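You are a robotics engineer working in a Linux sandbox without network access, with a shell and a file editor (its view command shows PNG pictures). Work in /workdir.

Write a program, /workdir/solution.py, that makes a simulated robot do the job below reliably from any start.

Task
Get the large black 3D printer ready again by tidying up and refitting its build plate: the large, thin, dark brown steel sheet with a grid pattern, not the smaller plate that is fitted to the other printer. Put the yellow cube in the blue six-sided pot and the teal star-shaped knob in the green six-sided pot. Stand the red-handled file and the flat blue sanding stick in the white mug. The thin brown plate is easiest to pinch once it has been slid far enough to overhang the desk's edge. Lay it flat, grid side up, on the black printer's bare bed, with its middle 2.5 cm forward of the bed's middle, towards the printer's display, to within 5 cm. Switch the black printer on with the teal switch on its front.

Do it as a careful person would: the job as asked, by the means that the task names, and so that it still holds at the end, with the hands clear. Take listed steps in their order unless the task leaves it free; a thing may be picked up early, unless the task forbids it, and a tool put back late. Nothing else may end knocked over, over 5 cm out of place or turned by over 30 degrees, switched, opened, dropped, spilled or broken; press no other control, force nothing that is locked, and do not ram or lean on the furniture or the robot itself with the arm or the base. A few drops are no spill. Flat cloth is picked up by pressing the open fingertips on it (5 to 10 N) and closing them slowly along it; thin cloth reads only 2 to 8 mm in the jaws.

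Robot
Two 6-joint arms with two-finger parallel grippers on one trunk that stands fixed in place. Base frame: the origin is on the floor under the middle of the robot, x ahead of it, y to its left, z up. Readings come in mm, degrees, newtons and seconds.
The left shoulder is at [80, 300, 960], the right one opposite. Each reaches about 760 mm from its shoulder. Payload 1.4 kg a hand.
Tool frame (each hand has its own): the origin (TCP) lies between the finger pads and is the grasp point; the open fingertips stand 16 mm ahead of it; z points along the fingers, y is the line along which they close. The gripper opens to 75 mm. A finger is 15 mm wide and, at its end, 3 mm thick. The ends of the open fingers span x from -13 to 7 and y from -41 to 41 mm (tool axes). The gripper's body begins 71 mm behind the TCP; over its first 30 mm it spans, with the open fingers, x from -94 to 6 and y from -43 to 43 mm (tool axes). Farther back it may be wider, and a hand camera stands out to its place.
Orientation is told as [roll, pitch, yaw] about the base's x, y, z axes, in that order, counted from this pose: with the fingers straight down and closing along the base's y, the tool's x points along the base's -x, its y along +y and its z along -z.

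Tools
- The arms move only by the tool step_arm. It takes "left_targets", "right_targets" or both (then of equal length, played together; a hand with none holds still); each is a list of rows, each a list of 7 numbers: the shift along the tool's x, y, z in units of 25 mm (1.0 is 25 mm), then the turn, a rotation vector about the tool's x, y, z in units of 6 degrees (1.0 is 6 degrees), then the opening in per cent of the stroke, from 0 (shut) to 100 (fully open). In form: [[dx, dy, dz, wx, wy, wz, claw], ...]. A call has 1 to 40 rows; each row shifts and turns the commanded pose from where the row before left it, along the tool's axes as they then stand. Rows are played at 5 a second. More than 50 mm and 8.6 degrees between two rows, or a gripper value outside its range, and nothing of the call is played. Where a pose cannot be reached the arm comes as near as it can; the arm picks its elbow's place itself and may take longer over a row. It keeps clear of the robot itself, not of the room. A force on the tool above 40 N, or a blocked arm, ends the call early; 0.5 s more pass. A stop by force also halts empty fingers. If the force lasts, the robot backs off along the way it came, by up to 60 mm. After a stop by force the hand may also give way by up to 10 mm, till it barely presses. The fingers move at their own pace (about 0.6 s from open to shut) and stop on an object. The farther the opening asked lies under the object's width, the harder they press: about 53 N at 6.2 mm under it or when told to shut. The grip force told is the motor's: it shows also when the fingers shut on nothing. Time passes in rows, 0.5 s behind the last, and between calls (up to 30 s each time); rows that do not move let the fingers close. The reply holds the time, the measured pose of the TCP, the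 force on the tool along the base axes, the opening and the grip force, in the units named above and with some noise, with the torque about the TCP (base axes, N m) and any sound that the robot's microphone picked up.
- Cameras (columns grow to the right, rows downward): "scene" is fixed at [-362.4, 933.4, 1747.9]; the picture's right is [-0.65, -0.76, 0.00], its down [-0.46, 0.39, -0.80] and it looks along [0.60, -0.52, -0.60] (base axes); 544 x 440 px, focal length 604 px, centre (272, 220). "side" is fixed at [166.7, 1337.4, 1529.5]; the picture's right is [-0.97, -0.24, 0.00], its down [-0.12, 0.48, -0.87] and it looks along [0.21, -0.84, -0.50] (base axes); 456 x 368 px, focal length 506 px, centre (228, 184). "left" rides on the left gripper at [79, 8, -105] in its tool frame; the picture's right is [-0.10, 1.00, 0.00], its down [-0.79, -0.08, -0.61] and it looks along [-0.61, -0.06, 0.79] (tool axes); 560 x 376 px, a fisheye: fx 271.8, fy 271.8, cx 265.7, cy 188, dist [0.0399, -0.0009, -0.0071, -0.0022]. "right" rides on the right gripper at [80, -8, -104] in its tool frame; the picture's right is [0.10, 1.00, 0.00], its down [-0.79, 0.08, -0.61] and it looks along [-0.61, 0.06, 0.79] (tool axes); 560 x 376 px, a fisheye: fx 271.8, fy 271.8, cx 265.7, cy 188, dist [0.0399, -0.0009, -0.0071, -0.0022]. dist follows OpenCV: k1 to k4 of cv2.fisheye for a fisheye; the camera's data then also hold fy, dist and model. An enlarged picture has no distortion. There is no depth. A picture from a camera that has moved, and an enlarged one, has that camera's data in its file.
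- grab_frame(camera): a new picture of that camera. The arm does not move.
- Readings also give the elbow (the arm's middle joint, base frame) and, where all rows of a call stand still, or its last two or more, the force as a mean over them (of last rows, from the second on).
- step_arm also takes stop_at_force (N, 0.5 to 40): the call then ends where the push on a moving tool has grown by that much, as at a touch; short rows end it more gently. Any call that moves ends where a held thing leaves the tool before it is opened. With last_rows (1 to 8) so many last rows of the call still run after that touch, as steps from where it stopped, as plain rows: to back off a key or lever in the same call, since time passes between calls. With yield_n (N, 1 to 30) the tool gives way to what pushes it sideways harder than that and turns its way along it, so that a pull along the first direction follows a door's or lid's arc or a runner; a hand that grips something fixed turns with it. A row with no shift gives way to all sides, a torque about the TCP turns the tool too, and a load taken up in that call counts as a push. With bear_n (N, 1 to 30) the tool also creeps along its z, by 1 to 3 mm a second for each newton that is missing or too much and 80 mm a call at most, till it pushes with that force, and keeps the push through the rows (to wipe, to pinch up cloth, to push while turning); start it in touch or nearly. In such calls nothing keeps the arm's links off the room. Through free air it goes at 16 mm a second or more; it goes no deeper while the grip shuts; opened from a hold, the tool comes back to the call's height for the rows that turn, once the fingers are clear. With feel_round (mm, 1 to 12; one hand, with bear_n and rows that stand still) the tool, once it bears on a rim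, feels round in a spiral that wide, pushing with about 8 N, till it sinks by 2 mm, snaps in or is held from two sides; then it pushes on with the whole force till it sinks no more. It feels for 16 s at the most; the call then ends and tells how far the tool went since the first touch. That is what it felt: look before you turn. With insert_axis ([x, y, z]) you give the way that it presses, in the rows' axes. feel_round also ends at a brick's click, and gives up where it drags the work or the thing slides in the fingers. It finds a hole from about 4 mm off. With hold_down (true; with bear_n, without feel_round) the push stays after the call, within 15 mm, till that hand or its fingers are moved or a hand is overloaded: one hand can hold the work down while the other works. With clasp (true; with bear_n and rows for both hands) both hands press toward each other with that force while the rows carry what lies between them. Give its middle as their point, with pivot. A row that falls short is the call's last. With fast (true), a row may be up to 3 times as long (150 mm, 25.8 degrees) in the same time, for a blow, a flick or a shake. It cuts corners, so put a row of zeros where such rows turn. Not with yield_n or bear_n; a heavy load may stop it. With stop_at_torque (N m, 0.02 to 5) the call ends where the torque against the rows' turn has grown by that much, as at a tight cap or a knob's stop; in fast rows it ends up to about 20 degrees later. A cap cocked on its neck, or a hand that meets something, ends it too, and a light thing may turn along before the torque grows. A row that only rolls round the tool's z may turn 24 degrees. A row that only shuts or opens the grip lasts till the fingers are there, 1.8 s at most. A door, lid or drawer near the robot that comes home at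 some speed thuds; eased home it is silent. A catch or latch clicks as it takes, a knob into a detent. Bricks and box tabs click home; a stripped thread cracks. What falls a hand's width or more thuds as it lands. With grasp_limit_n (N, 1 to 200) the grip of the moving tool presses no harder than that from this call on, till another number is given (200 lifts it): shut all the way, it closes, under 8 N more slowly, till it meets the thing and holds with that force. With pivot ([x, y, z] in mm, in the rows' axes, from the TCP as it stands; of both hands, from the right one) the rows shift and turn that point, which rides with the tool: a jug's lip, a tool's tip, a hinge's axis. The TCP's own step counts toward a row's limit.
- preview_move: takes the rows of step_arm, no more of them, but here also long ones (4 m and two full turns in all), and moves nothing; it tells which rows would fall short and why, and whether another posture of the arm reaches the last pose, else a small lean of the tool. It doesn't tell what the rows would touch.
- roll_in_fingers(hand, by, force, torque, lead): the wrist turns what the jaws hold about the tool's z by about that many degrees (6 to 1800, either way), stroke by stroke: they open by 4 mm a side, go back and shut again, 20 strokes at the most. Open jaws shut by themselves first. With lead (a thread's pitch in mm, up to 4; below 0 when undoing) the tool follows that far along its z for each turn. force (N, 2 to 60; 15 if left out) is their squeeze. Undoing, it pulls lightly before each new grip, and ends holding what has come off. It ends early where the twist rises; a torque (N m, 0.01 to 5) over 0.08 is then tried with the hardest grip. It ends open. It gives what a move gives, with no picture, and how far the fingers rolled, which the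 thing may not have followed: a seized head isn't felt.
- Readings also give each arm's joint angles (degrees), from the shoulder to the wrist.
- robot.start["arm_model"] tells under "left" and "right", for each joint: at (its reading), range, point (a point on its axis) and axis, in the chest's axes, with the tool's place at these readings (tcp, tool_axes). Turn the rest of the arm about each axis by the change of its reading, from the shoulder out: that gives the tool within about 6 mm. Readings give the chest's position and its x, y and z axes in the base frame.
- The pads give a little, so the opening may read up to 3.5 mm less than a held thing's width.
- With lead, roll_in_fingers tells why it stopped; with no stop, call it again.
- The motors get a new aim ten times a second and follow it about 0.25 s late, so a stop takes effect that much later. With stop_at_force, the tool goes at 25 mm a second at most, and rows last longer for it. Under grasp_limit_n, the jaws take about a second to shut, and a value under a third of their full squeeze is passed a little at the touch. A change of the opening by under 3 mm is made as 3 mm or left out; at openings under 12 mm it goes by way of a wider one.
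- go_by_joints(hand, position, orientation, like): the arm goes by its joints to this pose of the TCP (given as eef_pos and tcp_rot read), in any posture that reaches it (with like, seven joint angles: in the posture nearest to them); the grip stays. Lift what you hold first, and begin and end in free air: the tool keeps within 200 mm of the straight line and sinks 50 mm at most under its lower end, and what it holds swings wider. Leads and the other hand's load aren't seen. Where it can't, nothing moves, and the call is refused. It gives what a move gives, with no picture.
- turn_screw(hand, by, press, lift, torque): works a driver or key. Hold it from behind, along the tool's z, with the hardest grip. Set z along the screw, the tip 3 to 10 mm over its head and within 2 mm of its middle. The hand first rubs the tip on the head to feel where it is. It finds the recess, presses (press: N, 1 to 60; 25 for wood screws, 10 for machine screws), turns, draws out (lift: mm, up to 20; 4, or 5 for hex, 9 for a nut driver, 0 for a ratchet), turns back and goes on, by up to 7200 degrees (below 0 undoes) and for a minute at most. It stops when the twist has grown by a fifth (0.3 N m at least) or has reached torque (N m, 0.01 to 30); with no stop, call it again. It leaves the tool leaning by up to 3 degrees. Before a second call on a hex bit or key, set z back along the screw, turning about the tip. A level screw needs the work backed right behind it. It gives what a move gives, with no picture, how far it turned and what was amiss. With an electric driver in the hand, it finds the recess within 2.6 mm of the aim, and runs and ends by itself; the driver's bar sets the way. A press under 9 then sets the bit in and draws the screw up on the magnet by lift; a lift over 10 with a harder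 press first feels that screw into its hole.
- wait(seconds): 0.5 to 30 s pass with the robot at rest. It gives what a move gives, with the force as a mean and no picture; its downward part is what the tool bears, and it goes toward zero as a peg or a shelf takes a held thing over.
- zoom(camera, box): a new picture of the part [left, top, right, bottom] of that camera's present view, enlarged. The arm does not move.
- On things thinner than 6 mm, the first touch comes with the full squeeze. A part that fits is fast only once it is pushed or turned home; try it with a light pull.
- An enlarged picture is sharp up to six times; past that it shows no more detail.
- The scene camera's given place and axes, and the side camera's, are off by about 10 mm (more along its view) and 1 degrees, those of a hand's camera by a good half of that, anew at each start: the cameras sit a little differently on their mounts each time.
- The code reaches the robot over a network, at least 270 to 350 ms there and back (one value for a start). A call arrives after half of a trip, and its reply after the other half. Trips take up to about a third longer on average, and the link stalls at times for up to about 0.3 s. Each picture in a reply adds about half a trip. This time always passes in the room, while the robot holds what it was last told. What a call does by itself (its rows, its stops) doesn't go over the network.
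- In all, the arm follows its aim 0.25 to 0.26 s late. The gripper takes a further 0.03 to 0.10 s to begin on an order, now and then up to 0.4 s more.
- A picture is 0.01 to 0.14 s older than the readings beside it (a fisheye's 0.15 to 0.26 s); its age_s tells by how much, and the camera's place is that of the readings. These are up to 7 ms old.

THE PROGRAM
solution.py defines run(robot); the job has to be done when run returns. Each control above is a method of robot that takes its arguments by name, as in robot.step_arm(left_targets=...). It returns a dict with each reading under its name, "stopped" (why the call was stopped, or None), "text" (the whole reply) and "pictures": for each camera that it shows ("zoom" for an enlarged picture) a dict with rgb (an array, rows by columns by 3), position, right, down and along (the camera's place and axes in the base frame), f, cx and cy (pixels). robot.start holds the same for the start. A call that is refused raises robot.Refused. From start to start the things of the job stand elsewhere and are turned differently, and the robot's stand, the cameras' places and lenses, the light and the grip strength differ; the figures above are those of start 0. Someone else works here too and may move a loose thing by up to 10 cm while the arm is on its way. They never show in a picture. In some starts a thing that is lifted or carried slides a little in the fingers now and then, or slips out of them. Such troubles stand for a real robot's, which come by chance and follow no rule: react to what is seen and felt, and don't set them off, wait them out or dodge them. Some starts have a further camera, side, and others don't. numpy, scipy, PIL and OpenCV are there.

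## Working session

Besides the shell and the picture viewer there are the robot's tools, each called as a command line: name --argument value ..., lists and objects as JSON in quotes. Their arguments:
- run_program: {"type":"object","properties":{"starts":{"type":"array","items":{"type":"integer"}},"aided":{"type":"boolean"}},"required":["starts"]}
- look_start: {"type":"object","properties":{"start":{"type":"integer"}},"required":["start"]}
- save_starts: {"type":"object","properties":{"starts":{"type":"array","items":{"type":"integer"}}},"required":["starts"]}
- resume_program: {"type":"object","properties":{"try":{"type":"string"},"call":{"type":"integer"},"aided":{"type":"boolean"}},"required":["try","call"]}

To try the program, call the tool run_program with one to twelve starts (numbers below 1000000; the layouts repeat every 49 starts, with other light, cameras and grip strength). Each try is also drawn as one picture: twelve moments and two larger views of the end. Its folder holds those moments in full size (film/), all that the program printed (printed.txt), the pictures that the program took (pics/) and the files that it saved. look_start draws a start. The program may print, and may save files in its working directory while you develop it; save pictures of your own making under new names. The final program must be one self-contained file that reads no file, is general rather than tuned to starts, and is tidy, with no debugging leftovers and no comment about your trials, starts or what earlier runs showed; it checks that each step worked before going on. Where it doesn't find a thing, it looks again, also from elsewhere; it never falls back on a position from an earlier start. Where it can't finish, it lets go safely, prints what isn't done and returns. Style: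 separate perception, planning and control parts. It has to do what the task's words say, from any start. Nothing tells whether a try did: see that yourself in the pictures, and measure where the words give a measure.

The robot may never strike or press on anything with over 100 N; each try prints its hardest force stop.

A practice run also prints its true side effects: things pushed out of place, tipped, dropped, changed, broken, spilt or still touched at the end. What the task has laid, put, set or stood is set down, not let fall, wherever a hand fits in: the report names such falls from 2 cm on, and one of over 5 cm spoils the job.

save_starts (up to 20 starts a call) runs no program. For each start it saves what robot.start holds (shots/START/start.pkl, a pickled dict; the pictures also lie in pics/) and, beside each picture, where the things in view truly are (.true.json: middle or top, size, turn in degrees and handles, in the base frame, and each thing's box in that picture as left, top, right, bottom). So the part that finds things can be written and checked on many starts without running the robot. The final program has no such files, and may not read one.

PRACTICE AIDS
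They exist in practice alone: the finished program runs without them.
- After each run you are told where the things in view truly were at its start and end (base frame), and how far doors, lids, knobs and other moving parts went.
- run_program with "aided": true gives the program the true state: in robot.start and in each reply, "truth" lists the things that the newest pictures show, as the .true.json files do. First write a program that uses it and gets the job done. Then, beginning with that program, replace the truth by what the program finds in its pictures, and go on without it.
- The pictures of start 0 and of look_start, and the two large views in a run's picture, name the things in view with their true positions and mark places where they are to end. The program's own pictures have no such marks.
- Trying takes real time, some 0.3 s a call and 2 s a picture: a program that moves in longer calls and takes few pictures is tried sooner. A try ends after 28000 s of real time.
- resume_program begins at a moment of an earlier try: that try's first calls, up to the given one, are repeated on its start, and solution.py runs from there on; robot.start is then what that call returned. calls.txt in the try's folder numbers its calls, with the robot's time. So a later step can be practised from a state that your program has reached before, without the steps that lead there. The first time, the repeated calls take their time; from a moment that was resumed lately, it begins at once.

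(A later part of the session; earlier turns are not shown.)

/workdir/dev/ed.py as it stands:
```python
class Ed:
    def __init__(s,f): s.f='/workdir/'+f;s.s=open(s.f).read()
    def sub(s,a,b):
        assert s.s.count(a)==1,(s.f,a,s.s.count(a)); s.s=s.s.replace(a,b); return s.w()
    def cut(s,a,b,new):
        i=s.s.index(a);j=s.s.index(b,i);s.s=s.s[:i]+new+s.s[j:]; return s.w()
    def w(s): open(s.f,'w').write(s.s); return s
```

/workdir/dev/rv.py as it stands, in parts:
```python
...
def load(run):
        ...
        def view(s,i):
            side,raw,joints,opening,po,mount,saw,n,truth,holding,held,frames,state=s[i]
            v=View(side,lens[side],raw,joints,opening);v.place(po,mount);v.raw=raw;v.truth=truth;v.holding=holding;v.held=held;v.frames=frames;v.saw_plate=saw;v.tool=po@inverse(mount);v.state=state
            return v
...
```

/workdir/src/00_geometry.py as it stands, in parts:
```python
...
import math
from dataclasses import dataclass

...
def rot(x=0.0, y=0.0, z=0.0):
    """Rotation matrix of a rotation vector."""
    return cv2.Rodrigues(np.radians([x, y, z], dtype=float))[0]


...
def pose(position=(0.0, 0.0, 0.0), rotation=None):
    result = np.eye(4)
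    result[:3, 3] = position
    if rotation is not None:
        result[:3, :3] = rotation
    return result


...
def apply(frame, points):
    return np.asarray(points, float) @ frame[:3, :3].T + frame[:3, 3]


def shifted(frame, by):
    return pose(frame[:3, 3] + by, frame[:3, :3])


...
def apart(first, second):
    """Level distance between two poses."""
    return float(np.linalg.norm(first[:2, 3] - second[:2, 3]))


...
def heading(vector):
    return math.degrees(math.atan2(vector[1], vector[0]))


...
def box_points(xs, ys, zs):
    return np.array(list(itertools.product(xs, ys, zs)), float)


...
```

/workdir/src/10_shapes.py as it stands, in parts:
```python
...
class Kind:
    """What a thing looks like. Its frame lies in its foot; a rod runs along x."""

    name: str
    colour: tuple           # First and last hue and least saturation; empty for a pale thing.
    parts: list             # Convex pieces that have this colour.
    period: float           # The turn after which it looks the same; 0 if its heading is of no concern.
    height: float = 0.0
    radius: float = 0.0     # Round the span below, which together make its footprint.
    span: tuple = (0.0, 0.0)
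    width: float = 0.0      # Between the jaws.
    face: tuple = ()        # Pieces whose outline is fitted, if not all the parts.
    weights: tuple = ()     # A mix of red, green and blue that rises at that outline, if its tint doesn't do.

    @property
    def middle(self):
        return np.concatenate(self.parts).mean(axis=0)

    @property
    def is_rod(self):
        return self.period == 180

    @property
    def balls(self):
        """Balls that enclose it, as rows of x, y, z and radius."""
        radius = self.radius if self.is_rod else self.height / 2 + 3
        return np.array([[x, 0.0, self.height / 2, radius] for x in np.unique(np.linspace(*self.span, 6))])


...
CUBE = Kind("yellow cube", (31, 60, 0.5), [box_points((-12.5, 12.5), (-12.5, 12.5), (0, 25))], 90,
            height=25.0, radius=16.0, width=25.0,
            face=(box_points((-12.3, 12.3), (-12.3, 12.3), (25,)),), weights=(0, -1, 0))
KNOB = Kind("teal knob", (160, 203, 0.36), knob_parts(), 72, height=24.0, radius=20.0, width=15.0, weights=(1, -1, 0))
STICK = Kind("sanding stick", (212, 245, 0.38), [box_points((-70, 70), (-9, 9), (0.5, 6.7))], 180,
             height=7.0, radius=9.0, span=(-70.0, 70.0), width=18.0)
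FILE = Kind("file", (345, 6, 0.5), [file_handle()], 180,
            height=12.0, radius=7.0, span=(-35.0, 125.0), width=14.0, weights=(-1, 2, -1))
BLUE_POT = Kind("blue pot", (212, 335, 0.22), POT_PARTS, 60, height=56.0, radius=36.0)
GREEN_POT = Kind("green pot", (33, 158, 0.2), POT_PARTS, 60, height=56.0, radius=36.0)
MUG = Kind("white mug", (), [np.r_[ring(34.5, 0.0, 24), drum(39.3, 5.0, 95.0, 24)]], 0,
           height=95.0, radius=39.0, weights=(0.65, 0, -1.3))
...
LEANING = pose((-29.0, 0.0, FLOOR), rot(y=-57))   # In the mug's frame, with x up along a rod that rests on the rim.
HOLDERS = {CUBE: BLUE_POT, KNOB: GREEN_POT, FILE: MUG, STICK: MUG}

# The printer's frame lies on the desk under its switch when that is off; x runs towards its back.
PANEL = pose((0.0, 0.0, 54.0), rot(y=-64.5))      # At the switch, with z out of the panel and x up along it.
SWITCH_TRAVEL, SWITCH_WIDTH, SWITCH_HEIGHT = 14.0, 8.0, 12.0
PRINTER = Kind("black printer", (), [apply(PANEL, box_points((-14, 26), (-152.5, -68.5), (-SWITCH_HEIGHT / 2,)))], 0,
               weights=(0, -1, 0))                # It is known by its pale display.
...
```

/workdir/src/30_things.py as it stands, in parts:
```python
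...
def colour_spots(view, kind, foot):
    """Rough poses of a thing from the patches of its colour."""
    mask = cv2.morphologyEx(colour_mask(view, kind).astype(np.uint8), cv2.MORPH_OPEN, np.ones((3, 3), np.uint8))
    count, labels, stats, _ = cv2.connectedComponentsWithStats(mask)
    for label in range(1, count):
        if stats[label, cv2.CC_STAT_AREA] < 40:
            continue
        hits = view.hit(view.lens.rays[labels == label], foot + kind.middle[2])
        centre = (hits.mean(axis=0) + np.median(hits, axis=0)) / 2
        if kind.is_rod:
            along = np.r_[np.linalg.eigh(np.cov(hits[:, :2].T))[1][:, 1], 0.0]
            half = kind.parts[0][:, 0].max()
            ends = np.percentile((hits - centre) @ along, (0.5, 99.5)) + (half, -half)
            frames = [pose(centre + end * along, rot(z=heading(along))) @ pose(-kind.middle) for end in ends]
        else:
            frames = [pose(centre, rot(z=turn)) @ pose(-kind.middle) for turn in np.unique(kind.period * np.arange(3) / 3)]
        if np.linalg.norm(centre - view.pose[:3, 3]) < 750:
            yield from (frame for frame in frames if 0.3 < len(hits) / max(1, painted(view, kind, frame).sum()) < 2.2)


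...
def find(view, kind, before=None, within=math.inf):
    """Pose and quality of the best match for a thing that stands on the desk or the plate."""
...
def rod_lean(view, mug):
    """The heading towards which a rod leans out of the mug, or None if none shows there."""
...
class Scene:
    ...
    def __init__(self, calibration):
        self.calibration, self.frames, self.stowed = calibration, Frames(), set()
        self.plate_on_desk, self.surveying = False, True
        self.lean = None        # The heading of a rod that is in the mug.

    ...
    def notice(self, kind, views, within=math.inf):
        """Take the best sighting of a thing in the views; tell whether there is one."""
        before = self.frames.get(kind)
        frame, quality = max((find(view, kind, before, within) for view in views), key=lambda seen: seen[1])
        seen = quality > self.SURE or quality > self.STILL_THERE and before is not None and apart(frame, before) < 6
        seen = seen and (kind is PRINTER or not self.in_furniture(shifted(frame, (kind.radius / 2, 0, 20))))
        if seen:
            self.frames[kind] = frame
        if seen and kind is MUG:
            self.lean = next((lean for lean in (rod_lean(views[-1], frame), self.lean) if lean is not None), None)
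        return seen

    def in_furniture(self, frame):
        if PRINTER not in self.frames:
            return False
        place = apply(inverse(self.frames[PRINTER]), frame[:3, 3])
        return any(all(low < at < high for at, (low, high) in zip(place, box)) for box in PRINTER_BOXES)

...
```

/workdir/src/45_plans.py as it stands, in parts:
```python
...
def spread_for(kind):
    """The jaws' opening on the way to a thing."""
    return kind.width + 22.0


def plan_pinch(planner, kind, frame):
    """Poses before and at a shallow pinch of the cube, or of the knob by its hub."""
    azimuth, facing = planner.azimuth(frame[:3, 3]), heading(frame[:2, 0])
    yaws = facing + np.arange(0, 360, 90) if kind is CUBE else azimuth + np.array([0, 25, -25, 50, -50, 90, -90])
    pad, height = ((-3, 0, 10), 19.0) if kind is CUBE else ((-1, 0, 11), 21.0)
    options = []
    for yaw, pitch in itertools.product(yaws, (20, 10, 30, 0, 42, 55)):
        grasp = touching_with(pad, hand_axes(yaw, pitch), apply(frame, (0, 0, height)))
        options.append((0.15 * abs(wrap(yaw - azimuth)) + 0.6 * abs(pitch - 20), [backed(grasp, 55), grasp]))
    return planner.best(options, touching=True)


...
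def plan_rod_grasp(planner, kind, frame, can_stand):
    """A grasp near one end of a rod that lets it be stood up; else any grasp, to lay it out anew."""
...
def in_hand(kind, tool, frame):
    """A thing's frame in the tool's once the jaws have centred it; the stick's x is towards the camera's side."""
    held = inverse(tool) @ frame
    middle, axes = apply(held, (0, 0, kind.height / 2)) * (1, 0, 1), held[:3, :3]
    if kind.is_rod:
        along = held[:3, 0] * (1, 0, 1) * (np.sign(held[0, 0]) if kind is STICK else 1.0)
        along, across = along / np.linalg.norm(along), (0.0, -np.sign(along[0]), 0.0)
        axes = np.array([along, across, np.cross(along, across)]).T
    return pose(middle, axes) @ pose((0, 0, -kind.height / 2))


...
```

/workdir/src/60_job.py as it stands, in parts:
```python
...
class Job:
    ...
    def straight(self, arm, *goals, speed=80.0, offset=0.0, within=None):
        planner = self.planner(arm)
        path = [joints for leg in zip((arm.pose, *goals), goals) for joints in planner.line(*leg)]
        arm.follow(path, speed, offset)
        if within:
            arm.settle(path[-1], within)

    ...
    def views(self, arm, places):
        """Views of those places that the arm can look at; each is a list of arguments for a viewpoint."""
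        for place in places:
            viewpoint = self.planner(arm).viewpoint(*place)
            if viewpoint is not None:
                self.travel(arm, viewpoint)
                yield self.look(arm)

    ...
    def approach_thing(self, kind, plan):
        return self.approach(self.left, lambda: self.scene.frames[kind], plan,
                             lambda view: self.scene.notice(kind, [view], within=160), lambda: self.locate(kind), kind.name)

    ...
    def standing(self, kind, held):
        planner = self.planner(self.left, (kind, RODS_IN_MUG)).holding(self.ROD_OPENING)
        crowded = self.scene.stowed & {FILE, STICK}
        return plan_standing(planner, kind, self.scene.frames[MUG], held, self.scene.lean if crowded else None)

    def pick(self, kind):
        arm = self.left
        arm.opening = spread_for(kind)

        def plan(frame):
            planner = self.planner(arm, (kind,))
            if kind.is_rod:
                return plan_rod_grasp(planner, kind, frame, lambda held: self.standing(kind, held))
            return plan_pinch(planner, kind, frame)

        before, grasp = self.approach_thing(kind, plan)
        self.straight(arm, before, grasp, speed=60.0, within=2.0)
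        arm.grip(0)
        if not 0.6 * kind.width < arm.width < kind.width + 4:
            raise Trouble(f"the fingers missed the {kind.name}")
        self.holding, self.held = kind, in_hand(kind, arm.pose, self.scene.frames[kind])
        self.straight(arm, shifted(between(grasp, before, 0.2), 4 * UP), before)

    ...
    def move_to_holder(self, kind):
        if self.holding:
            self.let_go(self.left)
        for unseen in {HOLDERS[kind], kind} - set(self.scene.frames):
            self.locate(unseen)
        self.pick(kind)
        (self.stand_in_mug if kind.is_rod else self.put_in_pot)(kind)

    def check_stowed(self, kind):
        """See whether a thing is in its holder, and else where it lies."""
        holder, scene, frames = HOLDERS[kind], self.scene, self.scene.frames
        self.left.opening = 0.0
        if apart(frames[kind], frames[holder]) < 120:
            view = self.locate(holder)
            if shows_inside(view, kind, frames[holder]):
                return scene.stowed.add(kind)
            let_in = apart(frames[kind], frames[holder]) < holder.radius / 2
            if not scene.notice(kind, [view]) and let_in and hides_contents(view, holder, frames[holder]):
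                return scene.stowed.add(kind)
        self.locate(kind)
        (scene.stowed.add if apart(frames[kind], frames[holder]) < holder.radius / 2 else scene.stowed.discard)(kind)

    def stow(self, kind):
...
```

View /workdir/v/a.png

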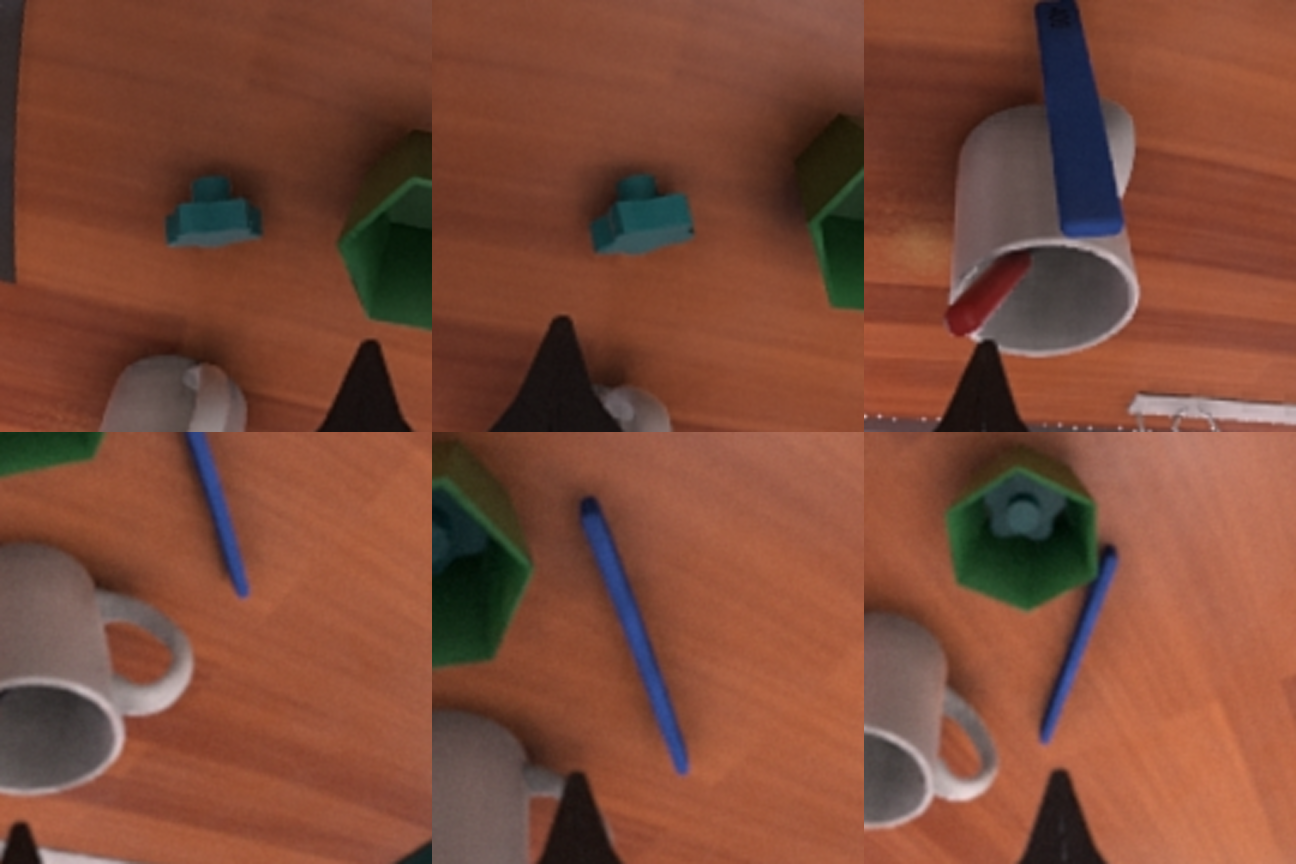

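```bash
cd /workdir/dev && python3 - <<'E'
from ed import Ed
Ed('src/00_geometry.py').sub('from dataclasses import dataclass','from dataclasses import dataclass, replace')
s=Ed('src/10_shapes.py')
s.sub('''    @property
    def middle(self):''','''    def __eq__(self, other):
        """A thing is the same whichever way up it lies."""
        return isinstance(other, Kind) and self.name == other.name

    def __hash__(self):
        return hash(self.name)

    @property
    def middle(self):''')
s.sub('''HOLDERS = {CUBE: BLUE_POT, KNOB: GREEN_POT, FILE: MUG, STICK: MUG}
''','''HOLDERS = {CUBE: BLUE_POT, KNOB: GREEN_POT, FILE: MUG, STICK: MUG}
TUMBLED = (replace(KNOB, parts=[apply(pose((8.7, 0, 21.5), rot(y=-134)), part) for part in KNOB.parts],
                   period=360, height=36.0, width=39.0),
           replace(STICK, parts=[box_points((-70, 70), (-3.2, 3.2), (0, 17))], height=17.0, width=4.5))
''')
t=Ed('src/30_things.py')
t.sub("for turn in np.unique(kind.period * np.arange(3) / 3)]","for turn in np.arange(0, kind.period or 1, 24)]")
t.sub('''        self.plate_on_desk, self.surveying = False, True
''','''        self.shapes = {}        # Each thing's kind, or its tumbled form if it lies so.
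        self.plate_on_desk, self.surveying = False, True
''')
t.cut('''        before = self.frames.get(kind)
        frame, quality = max(''','    def in_furniture','''        before = self.frames.get(kind)
        for shape in (kind, *(tumbled for tumbled in TUMBLED if tumbled == kind)):
            frame, quality = max((find(view, shape, before, within) for view in views), key=lambda seen: seen[1])
            seen = quality > self.SURE or quality > self.STILL_THERE and before is not None and apart(frame, before) < 6
            if seen and (kind is PRINTER or not self.in_furniture(shifted(frame, (kind.radius / 2, 0, 20)))):
                self.frames[kind], self.shapes[kind] = frame, shape
                if kind is MUG:
                    lean = rod_lean(views[-1], frame)
                    self.lean = self.lean if lean is None else lean
                return True
        return False

''')
p=Ed('src/45_plans.py')
p.sub('''    """Poses before and at a shallow pinch of the cube, or of the knob by its hub."""
    azimuth, facing = planner.azimuth(frame[:3, 3]), heading(frame[:2, 0])
    yaws = facing + np.arange(0, 360, 90) if kind is CUBE else azimuth + np.array([0, 25, -25, 50, -50, 90, -90])
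    pad, height = ((-3, 0, 10), 19.0) if kind is CUBE else ((-1, 0, 11), 21.0)
''','''    """Poses before and at a shallow pinch of a small thing; the upright knob is taken by its hub."""
    azimuth = planner.azimuth(frame[:3, 3])
    if kind is KNOB:
        yaws, pad, height = azimuth + np.array([0, 25, -25, 50, -50, 90, -90]), (-1, 0, 11), 21.0
    else:
        yaws, pad, height = heading(frame[:2, 0]) + np.arange(0, 360, min(kind.period, 180)), (-3, 0, 10), 19.0
''')
p.sub("if kind is STICK else 1.0","if kind == STICK else 1.0")
p.sub("return kind.width + 22.0","return max(36.0, kind.width + 22.0)")
j=Ed('src/60_job.py')
j.cut('    def pick(self, kind):','        self.straight(arm, before, grasp','''    def pick(self, thing):
        arm = self.left

        def plan(frame):
            kind = self.scene.shapes[thing]
            arm.opening = spread_for(kind)
            planner = self.planner(arm, (kind,))
            if kind.is_rod:
                return plan_rod_grasp(planner, kind, frame, lambda held: self.standing(kind, held))
            return plan_pinch(planner, kind, frame)

        before, grasp = self.approach_thing(thing, plan)
        kind = self.scene.shapes[thing]
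''')
j.sub("(self.stand_in_mug if kind.is_rod else self.put_in_pot)(kind)","(self.stand_in_mug if kind.is_rod else self.put_in_pot)(self.holding)")
j.sub('''        (scene.stowed.add if apart(frames[kind], frames[holder]) < holder.radius / 2 else scene.stowed.discard)(kind)
''','''        in_pot = holder is not MUG and apart(frames[kind], frames[holder]) < holder.radius / 2
        (scene.stowed.add if in_pot else scene.stowed.discard)(kind)
''')
E
python3 - <<'E'
from rv import *
for run,idx,k,tn in (('021_start210',range(16,26),KNOB,'printed star knob'),('021_start213',range(28,38),STICK,'sanding stick')):
    L=load(run)
    for i in idx:
        v=L.view(i);T=[t for t in TUMBLED if t==k][0];b=v.frames[k.name]
        a=find(v,k,b,320);c=find(v,T,b,320)
        print(i,'%.2f %.2f'%(a[1],c[1]),None if c[0] is None else (c[0][:3,3],round(heading(c[0][:2,0]))),v.truth[tn]['centre'])
E
```

```text
16 0.14 0.48 (array([542.58, 460.62, 740.99]), 31) [546.0, 463.0, 754.0]
17 0.18 0.41 (array([543.63, 459.46, 740.99]), 31) [546.0, 463.0, 754.0]
18 0.13 0.47 (array([543.71, 459.01, 741.  ]), 30) [546.0, 463.0, 754.0]
19 0.24 0.55 (array([543.37, 460.28, 740.99]), 35) [546.0, 463.0, 754.0]
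20 0.11 0.47 (array([543.8 , 459.39, 741.  ]), 26) [546.0, 463.0, 754.0]
21 0.21 0.55 (array([544.73, 458.91, 741.  ]), 31) [546.0, 463.0, 754.0]
22 0.30 0.58 (array([544.59, 458.89, 741.  ]), 22) [546.0, 463.0, 754.0]
23 0.00 0.00 None [546.0, 463.0, 754.0]
24 0.15 0.47 (array([542.96, 460.19, 741.  ]), 29) [546.0, 463.0, 754.0]
25 0.00 0.00 None [546.0, 463.0, 754.0]
28 0.02 0.62 (array([512.87, 603.78, 741.  ]), -133) [511.0, 609.0, 749.0]
29 0.03 0.66 (array([515.13, 609.6 , 740.99]), -133) [511.0, 609.0, 749.0]
30 0.01 0.33 (array([516.5 , 609.21, 740.99]), -133) [511.0, 609.0, 749.0]
31 0.14 0.34 (array([515.37, 607.46, 740.98]), -134) [511.0, 609.0, 749.0]
32 0.05 0.00 None [511.0, 609.0, 749.0]
33 0.00 0.00 None [511.0, 609.0, 749.0]
34 0.00 0.00 None [511.0, 609.0, 749.0]
35 0.00 0.00 None [511.0, 609.0, 749.0]
36 0.07 0.24 (array([517.2 , 608.33, 741.  ]), -134) [511.0, 609.0, 749.0]
37 0.08 0.48 (array([514.09, 603.75, 741.  ]), -133) [511.0, 609.0, 749.0]
```

```bash
cd /workdir; ls; wc -l src/*.py; cat src/30_things.py
```

```text
dev
pics
runs
shots
solution.py
src
start0
v
  182 src/00_geometry.py
  151 src/10_shapes.py
  267 src/20_camera.py
  294 src/30_things.py
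  141 src/40_planning.py
  221 src/45_plans.py
  115 src/50_control.py
  459 src/60_job.py
 1830 total
# ======================================================================================
# Perception: things
# ======================================================================================

PLAIN_BLADE = 100.0
LYING = np.diag(np.array([25.0, 25.0, 0.05, 0.05, 0.05, 20.0]) ** 2)
STANDING_FAST = np.diag(np.array([25.0, 25.0, 2.0, 0.3, 0.3, 2.0]) ** 2)


def silhouette(parts, eye):
    """Points on the outline of convex parts as seen from the eye, and the direction in which it runs."""
    along = np.concatenate(parts).mean(axis=0) - eye
    right = np.cross(along, (0.3, 0.7, 0.1))
    axes = np.array([axis / np.linalg.norm(axis) for axis in (right, np.cross(along, right), along)])

    def flat(points):
        seen = (points - eye) @ axes.T
        return np.float32(1000 * seen[:, :2] / seen[:, 2:])

    hulls = [part[cv2.convexHull(flat(part), returnPoints=False).ravel()] for part in parts]
    points, runs = [], []
    for hull in hulls:
        others = [flat(other) for other in hulls if other is not hull]
        for start, end in zip(hull, np.roll(hull, -1, axis=0)):
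            count = math.ceil(np.linalg.norm(end - start) / 2.5)
            edge = start + (np.arange(count)[:, None] + 0.5) / count * (end - start)
            for point, place in zip(edge, flat(edge).tolist()):
                if all(cv2.pointPolygonTest(other, place, False) < 0 for other in others):
                    points.append(point)
                    runs.append((end - start) / np.linalg.norm(end - start))
    return np.array(points), np.array(runs)


def colour_mask(view, kind):
    return (binary_fill_holes(view.coloured(*kind.colour)) if kind.colour else view.pale) & view.free


def painted(view, kind, frame):
    return view.paint([apply(frame, part) for part in kind.parts]) & view.free


def fit_thing(view, kind, frame, spread=LYING):
    """Refine a thing's pose by its outline; give the pose and a quality from 0 to 1."""
    mask = colour_mask(view, kind)
    own = mask & painted(view, kind, frame)
    if own.sum() < 25:
        return frame, 0.0
    if kind.weights:
        unlike = view.rgb @ np.float32(kind.weights)
    else:
        tint = np.median(view.rgb[own], axis=0)
        unlike = np.linalg.norm(np.cross(view.rgb, tint / np.linalg.norm(tint)), axis=-1)
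    for reaches in ((12, 8), (5, 3), (2,)):
        camera = inverse(frame) @ view.pose
        fit = fit_outline(view.lens, unlike, view.free, silhouette(kind.face or kind.parts, camera[:3, 3]),
                          lambda six: inverse(nudge(six)) @ camera, spread, reaches, least_rise=7.0)
        frame = frame @ nudge(fit.change)
    body = painted(view, kind, frame)
    filled = (mask & body).sum() / max(1, body.sum())
    quality = fit.share * min(1.0, filled / (0.75 if kind.colour else 0.9)) ** 2 * min(1.0, fit.shown.mean() / 0.5)
    if kind is MUG:
        around = grown(body, 9) & ~grown(body, 3) & view.free
        quality *= min(1.0, (around & view.wood).sum() / max(1, around.sum()) / 0.55) ** 2
    if kind.is_rod:
        end = kind.parts[0][:, 0].max()
        beyond = box_points((-end - 11, -end - 7, end + 7, end + 11), (0,), (kind.height / 2,))
        quality *= 1 - 1.2 * sample(mask, view.project(apply(frame, beyond))).mean()
    return frame, quality


def colour_spots(view, kind, foot):
    """Rough poses of a thing from the patches of its colour."""
    mask = cv2.morphologyEx(colour_mask(view, kind).astype(np.uint8), cv2.MORPH_OPEN, np.ones((3, 3), np.uint8))
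    count, labels, stats, _ = cv2.connectedComponentsWithStats(mask)
    for label in range(1, count):
        if stats[label, cv2.CC_STAT_AREA] < 40:
            continue
        hits = view.hit(view.lens.rays[labels == label], foot + kind.middle[2])
        centre = (hits.mean(axis=0) + np.median(hits, axis=0)) / 2
        if kind.is_rod:
            along = np.r_[np.linalg.eigh(np.cov(hits[:, :2].T))[1][:, 1], 0.0]
            half = kind.parts[0][:, 0].max()
            ends = np.percentile((hits - centre) @ along, (0.5, 99.5)) + (half, -half)
            frames = [pose(centre + end * along, rot(z=heading(along))) @ pose(-kind.middle) for end in ends]
        else:
            frames = [pose(centre, rot(z=turn)) @ pose(-kind.middle) for turn in np.arange(0, kind.period or 1, 24)]
        if np.linalg.norm(centre - view.pose[:3, 3]) < 750:
            yield from (frame for frame in frames if 0.3 < len(hits) / max(1, painted(view, kind, frame).sum()) < 2.2)


def mug_spots(view):
    """Rough poses of upright pale cylinders with wood beside and before them."""
    grid = np.array([(x, y, DESK) for x in range(250, 1000, 8) for y in range(-100, 850, 8)])
    away = (grid - view.pose[:3, 3]) * (1, 1, 0)
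    away /= np.linalg.norm(away, axis=1, keepdims=True) + 1e-9
    aside = np.cross(away, UP)

    def share(mask, offsets):
        points = [grid + a * aside + b * away + c * UP for a, b, c in offsets]
        return sample(mask & view.free, view.project(np.array(points))).mean(axis=0)

    inside = share(view.pale, [*itertools.product((-28, 0, 28), (0,), (10, 45, 80)), (0, -28, 5), (0, 28, 90)])
    outside = share(view.wood, [*itertools.product((-48, 48), (0,), (0, 40, 80)), (0, -48, 0), (-34, -34, 0), (34, -34, 0)])
    score = inside * outside
    for _ in range(2):
        best = grid[score.argmax()]
        if score.max() > 0.35:
            yield pose(best)
        score[np.linalg.norm(grid - best, axis=1) < 25] = 0.0


def blade_contrast(view, frame):
    """How plainly a file's blade shows as a stripe ahead of its handle; just plainly enough if that is out of view."""
    grid = box_points(np.arange(42.0, 118.0, 3.0), np.arange(-10.0, 10.1, 1.0), (6.0,)).reshape(-1, 21, 3)
    pixels = view.project(apply(frame, grid))
    rows = (sample(view.free, pixels) > 0.99).all(axis=1)
    if rows.sum() < 4:
        return PLAIN_BLADE
    colours = np.dstack([sample(view.rgb[..., channel], pixels[rows]) for channel in range(3)])
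    steps = np.median(np.diff(colours, axis=1), axis=0)
    return float(np.abs(steps).sum() - np.abs(steps.sum(axis=0)).sum())


def with_blade(view, frame, before):
    """Turn a file's frame so that x points along its blade; None if no blade can be there."""
    ways = [frame, frame @ pose(rotation=rot(z=180))]
    contrasts = [blade_contrast(view, way) for way in ways]
    low, high = sorted(contrasts)
    if before is not None and not low < PLAIN_BLADE <= high:
        way = min(ways, key=lambda way: gap(before, way))
        if gap(before, way) < (30 if high < PLAIN_BLADE else 160):
            return way
    return ways[contrasts.index(high)] if high >= max(PLAIN_BLADE, 1.5 * low) else None


def find(view, kind, before=None, within=math.inf):
    """Pose and quality of the best match for a thing that stands on the desk or the plate."""
    foot = PLATE_TOP if kind in HOLDERS else DESK
    starts = mug_spots(view) if kind is MUG else colour_spots(view, kind, foot)
    if before is not None:
        starts = itertools.chain([level(before, foot)], (start for start in starts if apart(start, before) < within))
    best, most = None, 0.0
    for start in starts:
        frame, quality = fit_thing(view, kind, start, STANDING_FAST if kind is PRINTER else LYING)
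        if kind is FILE:
            frame = with_blade(view, frame, before)
        elif before is not None and kind.period:
            turn = difference(before, frame)[5]
            frame = frame @ pose(rotation=rot(z=wrap(turn, kind.period) - turn))
        if frame is not None and quality > most:
            best, most = frame, quality
        if most > 0.85:
            break
    return best, most


def shows_inside(view, kind, frame):
    """Whether a thing's colour shows in the mouth of its holder, which stands at the frame."""
    holder = HOLDERS[kind]
    mouth = drum(holder.radius, holder.height, holder.height + 12) if holder is MUG else ring(27.0, holder.height, 16)
    region = view.paint([apply(frame, mouth)])
    return (colour_mask(view, kind) & region).sum() > (0.012 if holder is MUG else 0.025) * region.sum() > 0


def hides_contents(view, holder, frame):
    """Whether a pot is seen from so low that its wall covers what lies in it."""
    eye = view.pose[:3, 3] - frame[:3, 3]
    return holder is not MUG and math.hypot(*eye[:2]) > 0.6 * eye[2]


def rod_lean(view, mug):
    """The heading towards which a rod leans out of the mug, or None if none shows there."""
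    mask, top = colour_mask(view, FILE) | colour_mask(view, STICK), box_points((110, 138), (-4, 4), (-4, 4))
    scores = {}
    for turn in range(0, 360, 8):
        body = view.paint([apply(pose(mug[:3, 3], rot(z=turn)) @ LEANING, top)])
        scores[turn] = ((mask & body).sum() / max(1, body.sum())
                        - np.mean(np.r_[mask[grown(body, 16) & ~grown(body, 10)], 0]))
    best = max(scores, key=scores.get)
    return best if scores[best] > 0.3 else None


def hidden_by_mug(view, rod, kind, mug):
    """Whether a rod that has been let down is out of sight wherever the mug's wall should hide it."""
    grid = box_points(kind.span[1] - np.arange(0.0, 110.0, 3.0), (-16, 0, 16), (kind.height / 2,)).reshape(-1, 3, 3)
    pixels = view.project(apply(rod, grid))
    wall = ~grown(~view.paint([apply(mug, drum(MUG.radius, 0, MUG.height))]), 22) & view.lens.lit
    rows = pixels[(sample(wall, pixels) > 0.99).all(axis=1)]
    left, middle, right = sample(view.rgb[..., 1], rows).T
    plain = (sample(view.grey, rows[:, 1]) > 0.5) & (np.abs(2 * middle - left - right) < 0.25 * (left + right))
    return plain.sum() >= 0.7 * len(plain)


def switch_travel(view, printer):
    """How far the teal switch stands from its off position, or None if it does not show."""
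    panel = printer @ PANEL
    camera = inverse(panel) @ view.pose
    rays = view.lens.rays[colour_mask(view, KNOB)] @ camera[:3, :3].T
    hits = camera[:3, 3] + rays * ((1.0 - camera[2, 3]) / np.minimum(rays[:, 2:], -0.01))
    near = hits[(np.abs(hits[:, 0]) < 16) & (np.abs(hits[:, 1] + SWITCH_TRAVEL / 2) < 22)]
    return -float(near[:, 1].mean()) if len(near) > 30 else None


def plate_spots(view):
    """Rough poses of dark rectangles of the plate's size that have wood round them, the best first."""
    cell, cells = 5.0, 260
    depth, width = round(SHEET_DEPTH / cell), round(SHEET_WIDTH / cell)
    offsets = np.dstack([cell * (np.moveaxis(np.indices((cells, cells)), 0, -1) - cells / 2), np.zeros((cells, cells))])
    dark = view.grey & (view.value > 0.24 * view.light)
    spots = []
    for yaw in np.arange(-40.0, 41.0, 4.0):
        grid = apply(pose((500.0, 100.0, DESK), rot(z=yaw)), offsets)
        pixels = view.project(grid)
        sheet, wood, free = (sample(mask & view.free, pixels) for mask in (dark, view.wood, view.free))
        sides = []
        for axis, half, size in ((0, depth // 2, (width, 1)), (1, width // 2, (1, depth))):
            for sign in (-1, 1):
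                edge = np.roll(sheet, sign * 2, axis) * np.roll(wood, -sign, axis)
                edge = cv2.dilate(edge, np.ones((3, 3), np.uint8))
                sides.append(np.roll(cv2.blur(edge, size), -sign * half, axis))
        score = np.sqrt(sides).mean(axis=0) - 2 * cv2.blur(free - sheet, (width - 6, depth - 6))
        spots.append((score.max(), pose(grid[np.unravel_index(score.argmax(), score.shape)], rot(z=yaw))))
    return [frame for score, frame in sorted(spots, key=lambda spot: -spot[0])[:3] if score > 0.25]


def plate_on_bed(view, expected):
    """Pose of the plate on the black bed, by its brighter outline; None if it does not show there."""
    camera, outline = inverse(expected) @ view.pose, plate_outline()
    fit = fit_outline(view.lens, -view.rgb[..., 1], view.free, outline, lambda six: inverse(nudge(six)) @ camera,
                      np.diag(np.array([20.0, 12.0, 3.0, 0.4, 0.4, 3.0]) ** 2), (20, 12, 7, 4, 2), least_rise=5.0)
    return expected @ nudge(fit.change) if fit.good.sum() >= 30 and sides_found(outline, fit) >= 2 else None


class Frames(dict):
    def __missing__(self, kind):
        raise Trouble(f"the {kind.name} has not been found")


class Scene:
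    """The latest pose of each thing, as the views have shown it."""

    SURE, STILL_THERE = 0.52, 0.38

    def __init__(self, calibration):
        self.calibration, self.frames, self.stowed = calibration, Frames(), set()
        self.shapes = {}        # Each thing's kind, or its tumbled form if it lies so.
        self.plate_on_desk, self.surveying = False, True
        self.lean = None        # The heading of a rod that is in the mug.

    def take(self, view):
        """Refine the calibration and the view's pose by the plate, and follow the plate if it has moved."""
        calibration = self.calibration
        if self.plate_on_desk and not calibration.use_plate(view):
            if view.shows(apply(calibration.plate(), plate_outline()[0])) > 0.6:
                self.refit_plate(view, plate_spots(view))

    def refit_plate(self, view, frames):
        """Fit the plate afresh, from each of these rough poses in turn; tell whether it was found."""
        calibration = self.calibration
        kept = calibration.state.copy(), calibration.spread.copy()
        for frame in frames:
            calibration.put_plate(frame)
            if calibration.use_plate(view):
                self.plate_on_desk = True
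                return True
        calibration.state, calibration.spread = kept
        return False

    def notice(self, kind, views, within=math.inf):
        """Take the best sighting of a thing in the views; tell whether there is one."""
        before = self.frames.get(kind)
        for shape in (kind, *(tumbled for tumbled in TUMBLED if tumbled == kind)):
            frame, quality = max((find(view, shape, before, within) for view in views), key=lambda seen: seen[1])
            seen = quality > self.SURE or quality > self.STILL_THERE and before is not None and apart(frame, before) < 6
            if seen and (kind is PRINTER or not self.in_furniture(shifted(frame, (kind.radius / 2, 0, 20)))):
                self.frames[kind], self.shapes[kind] = frame, shape
                if kind is MUG:
                    lean = rod_lean(views[-1], frame)
                    self.lean = self.lean if lean is None else lean
                return True
        return False

    def in_furniture(self, frame):
        if PRINTER not in self.frames:
            return False
        place = apply(inverse(self.frames[PRINTER]), frame[:3, 3])
        return any(all(low < at < high for at, (low, high) in zip(place, box)) for box in PRINTER_BOXES)

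    def on_plate(self):
        """The things that, as far as is known, still lie on the plate."""
        places = {kind: apply(inverse(self.calibration.plate()) @ self.frames[kind], [(x, 0, 0) for x in kind.span])
                  for kind in HOLDERS if kind in self.frames and kind not in self.stowed}
        return [kind for kind, ends in places.items()
                if (np.abs(ends[:, :2]) < (SHEET_DEPTH / 2 + 15, SHEET_WIDTH / 2 + 15)).all(axis=1).any()]
```

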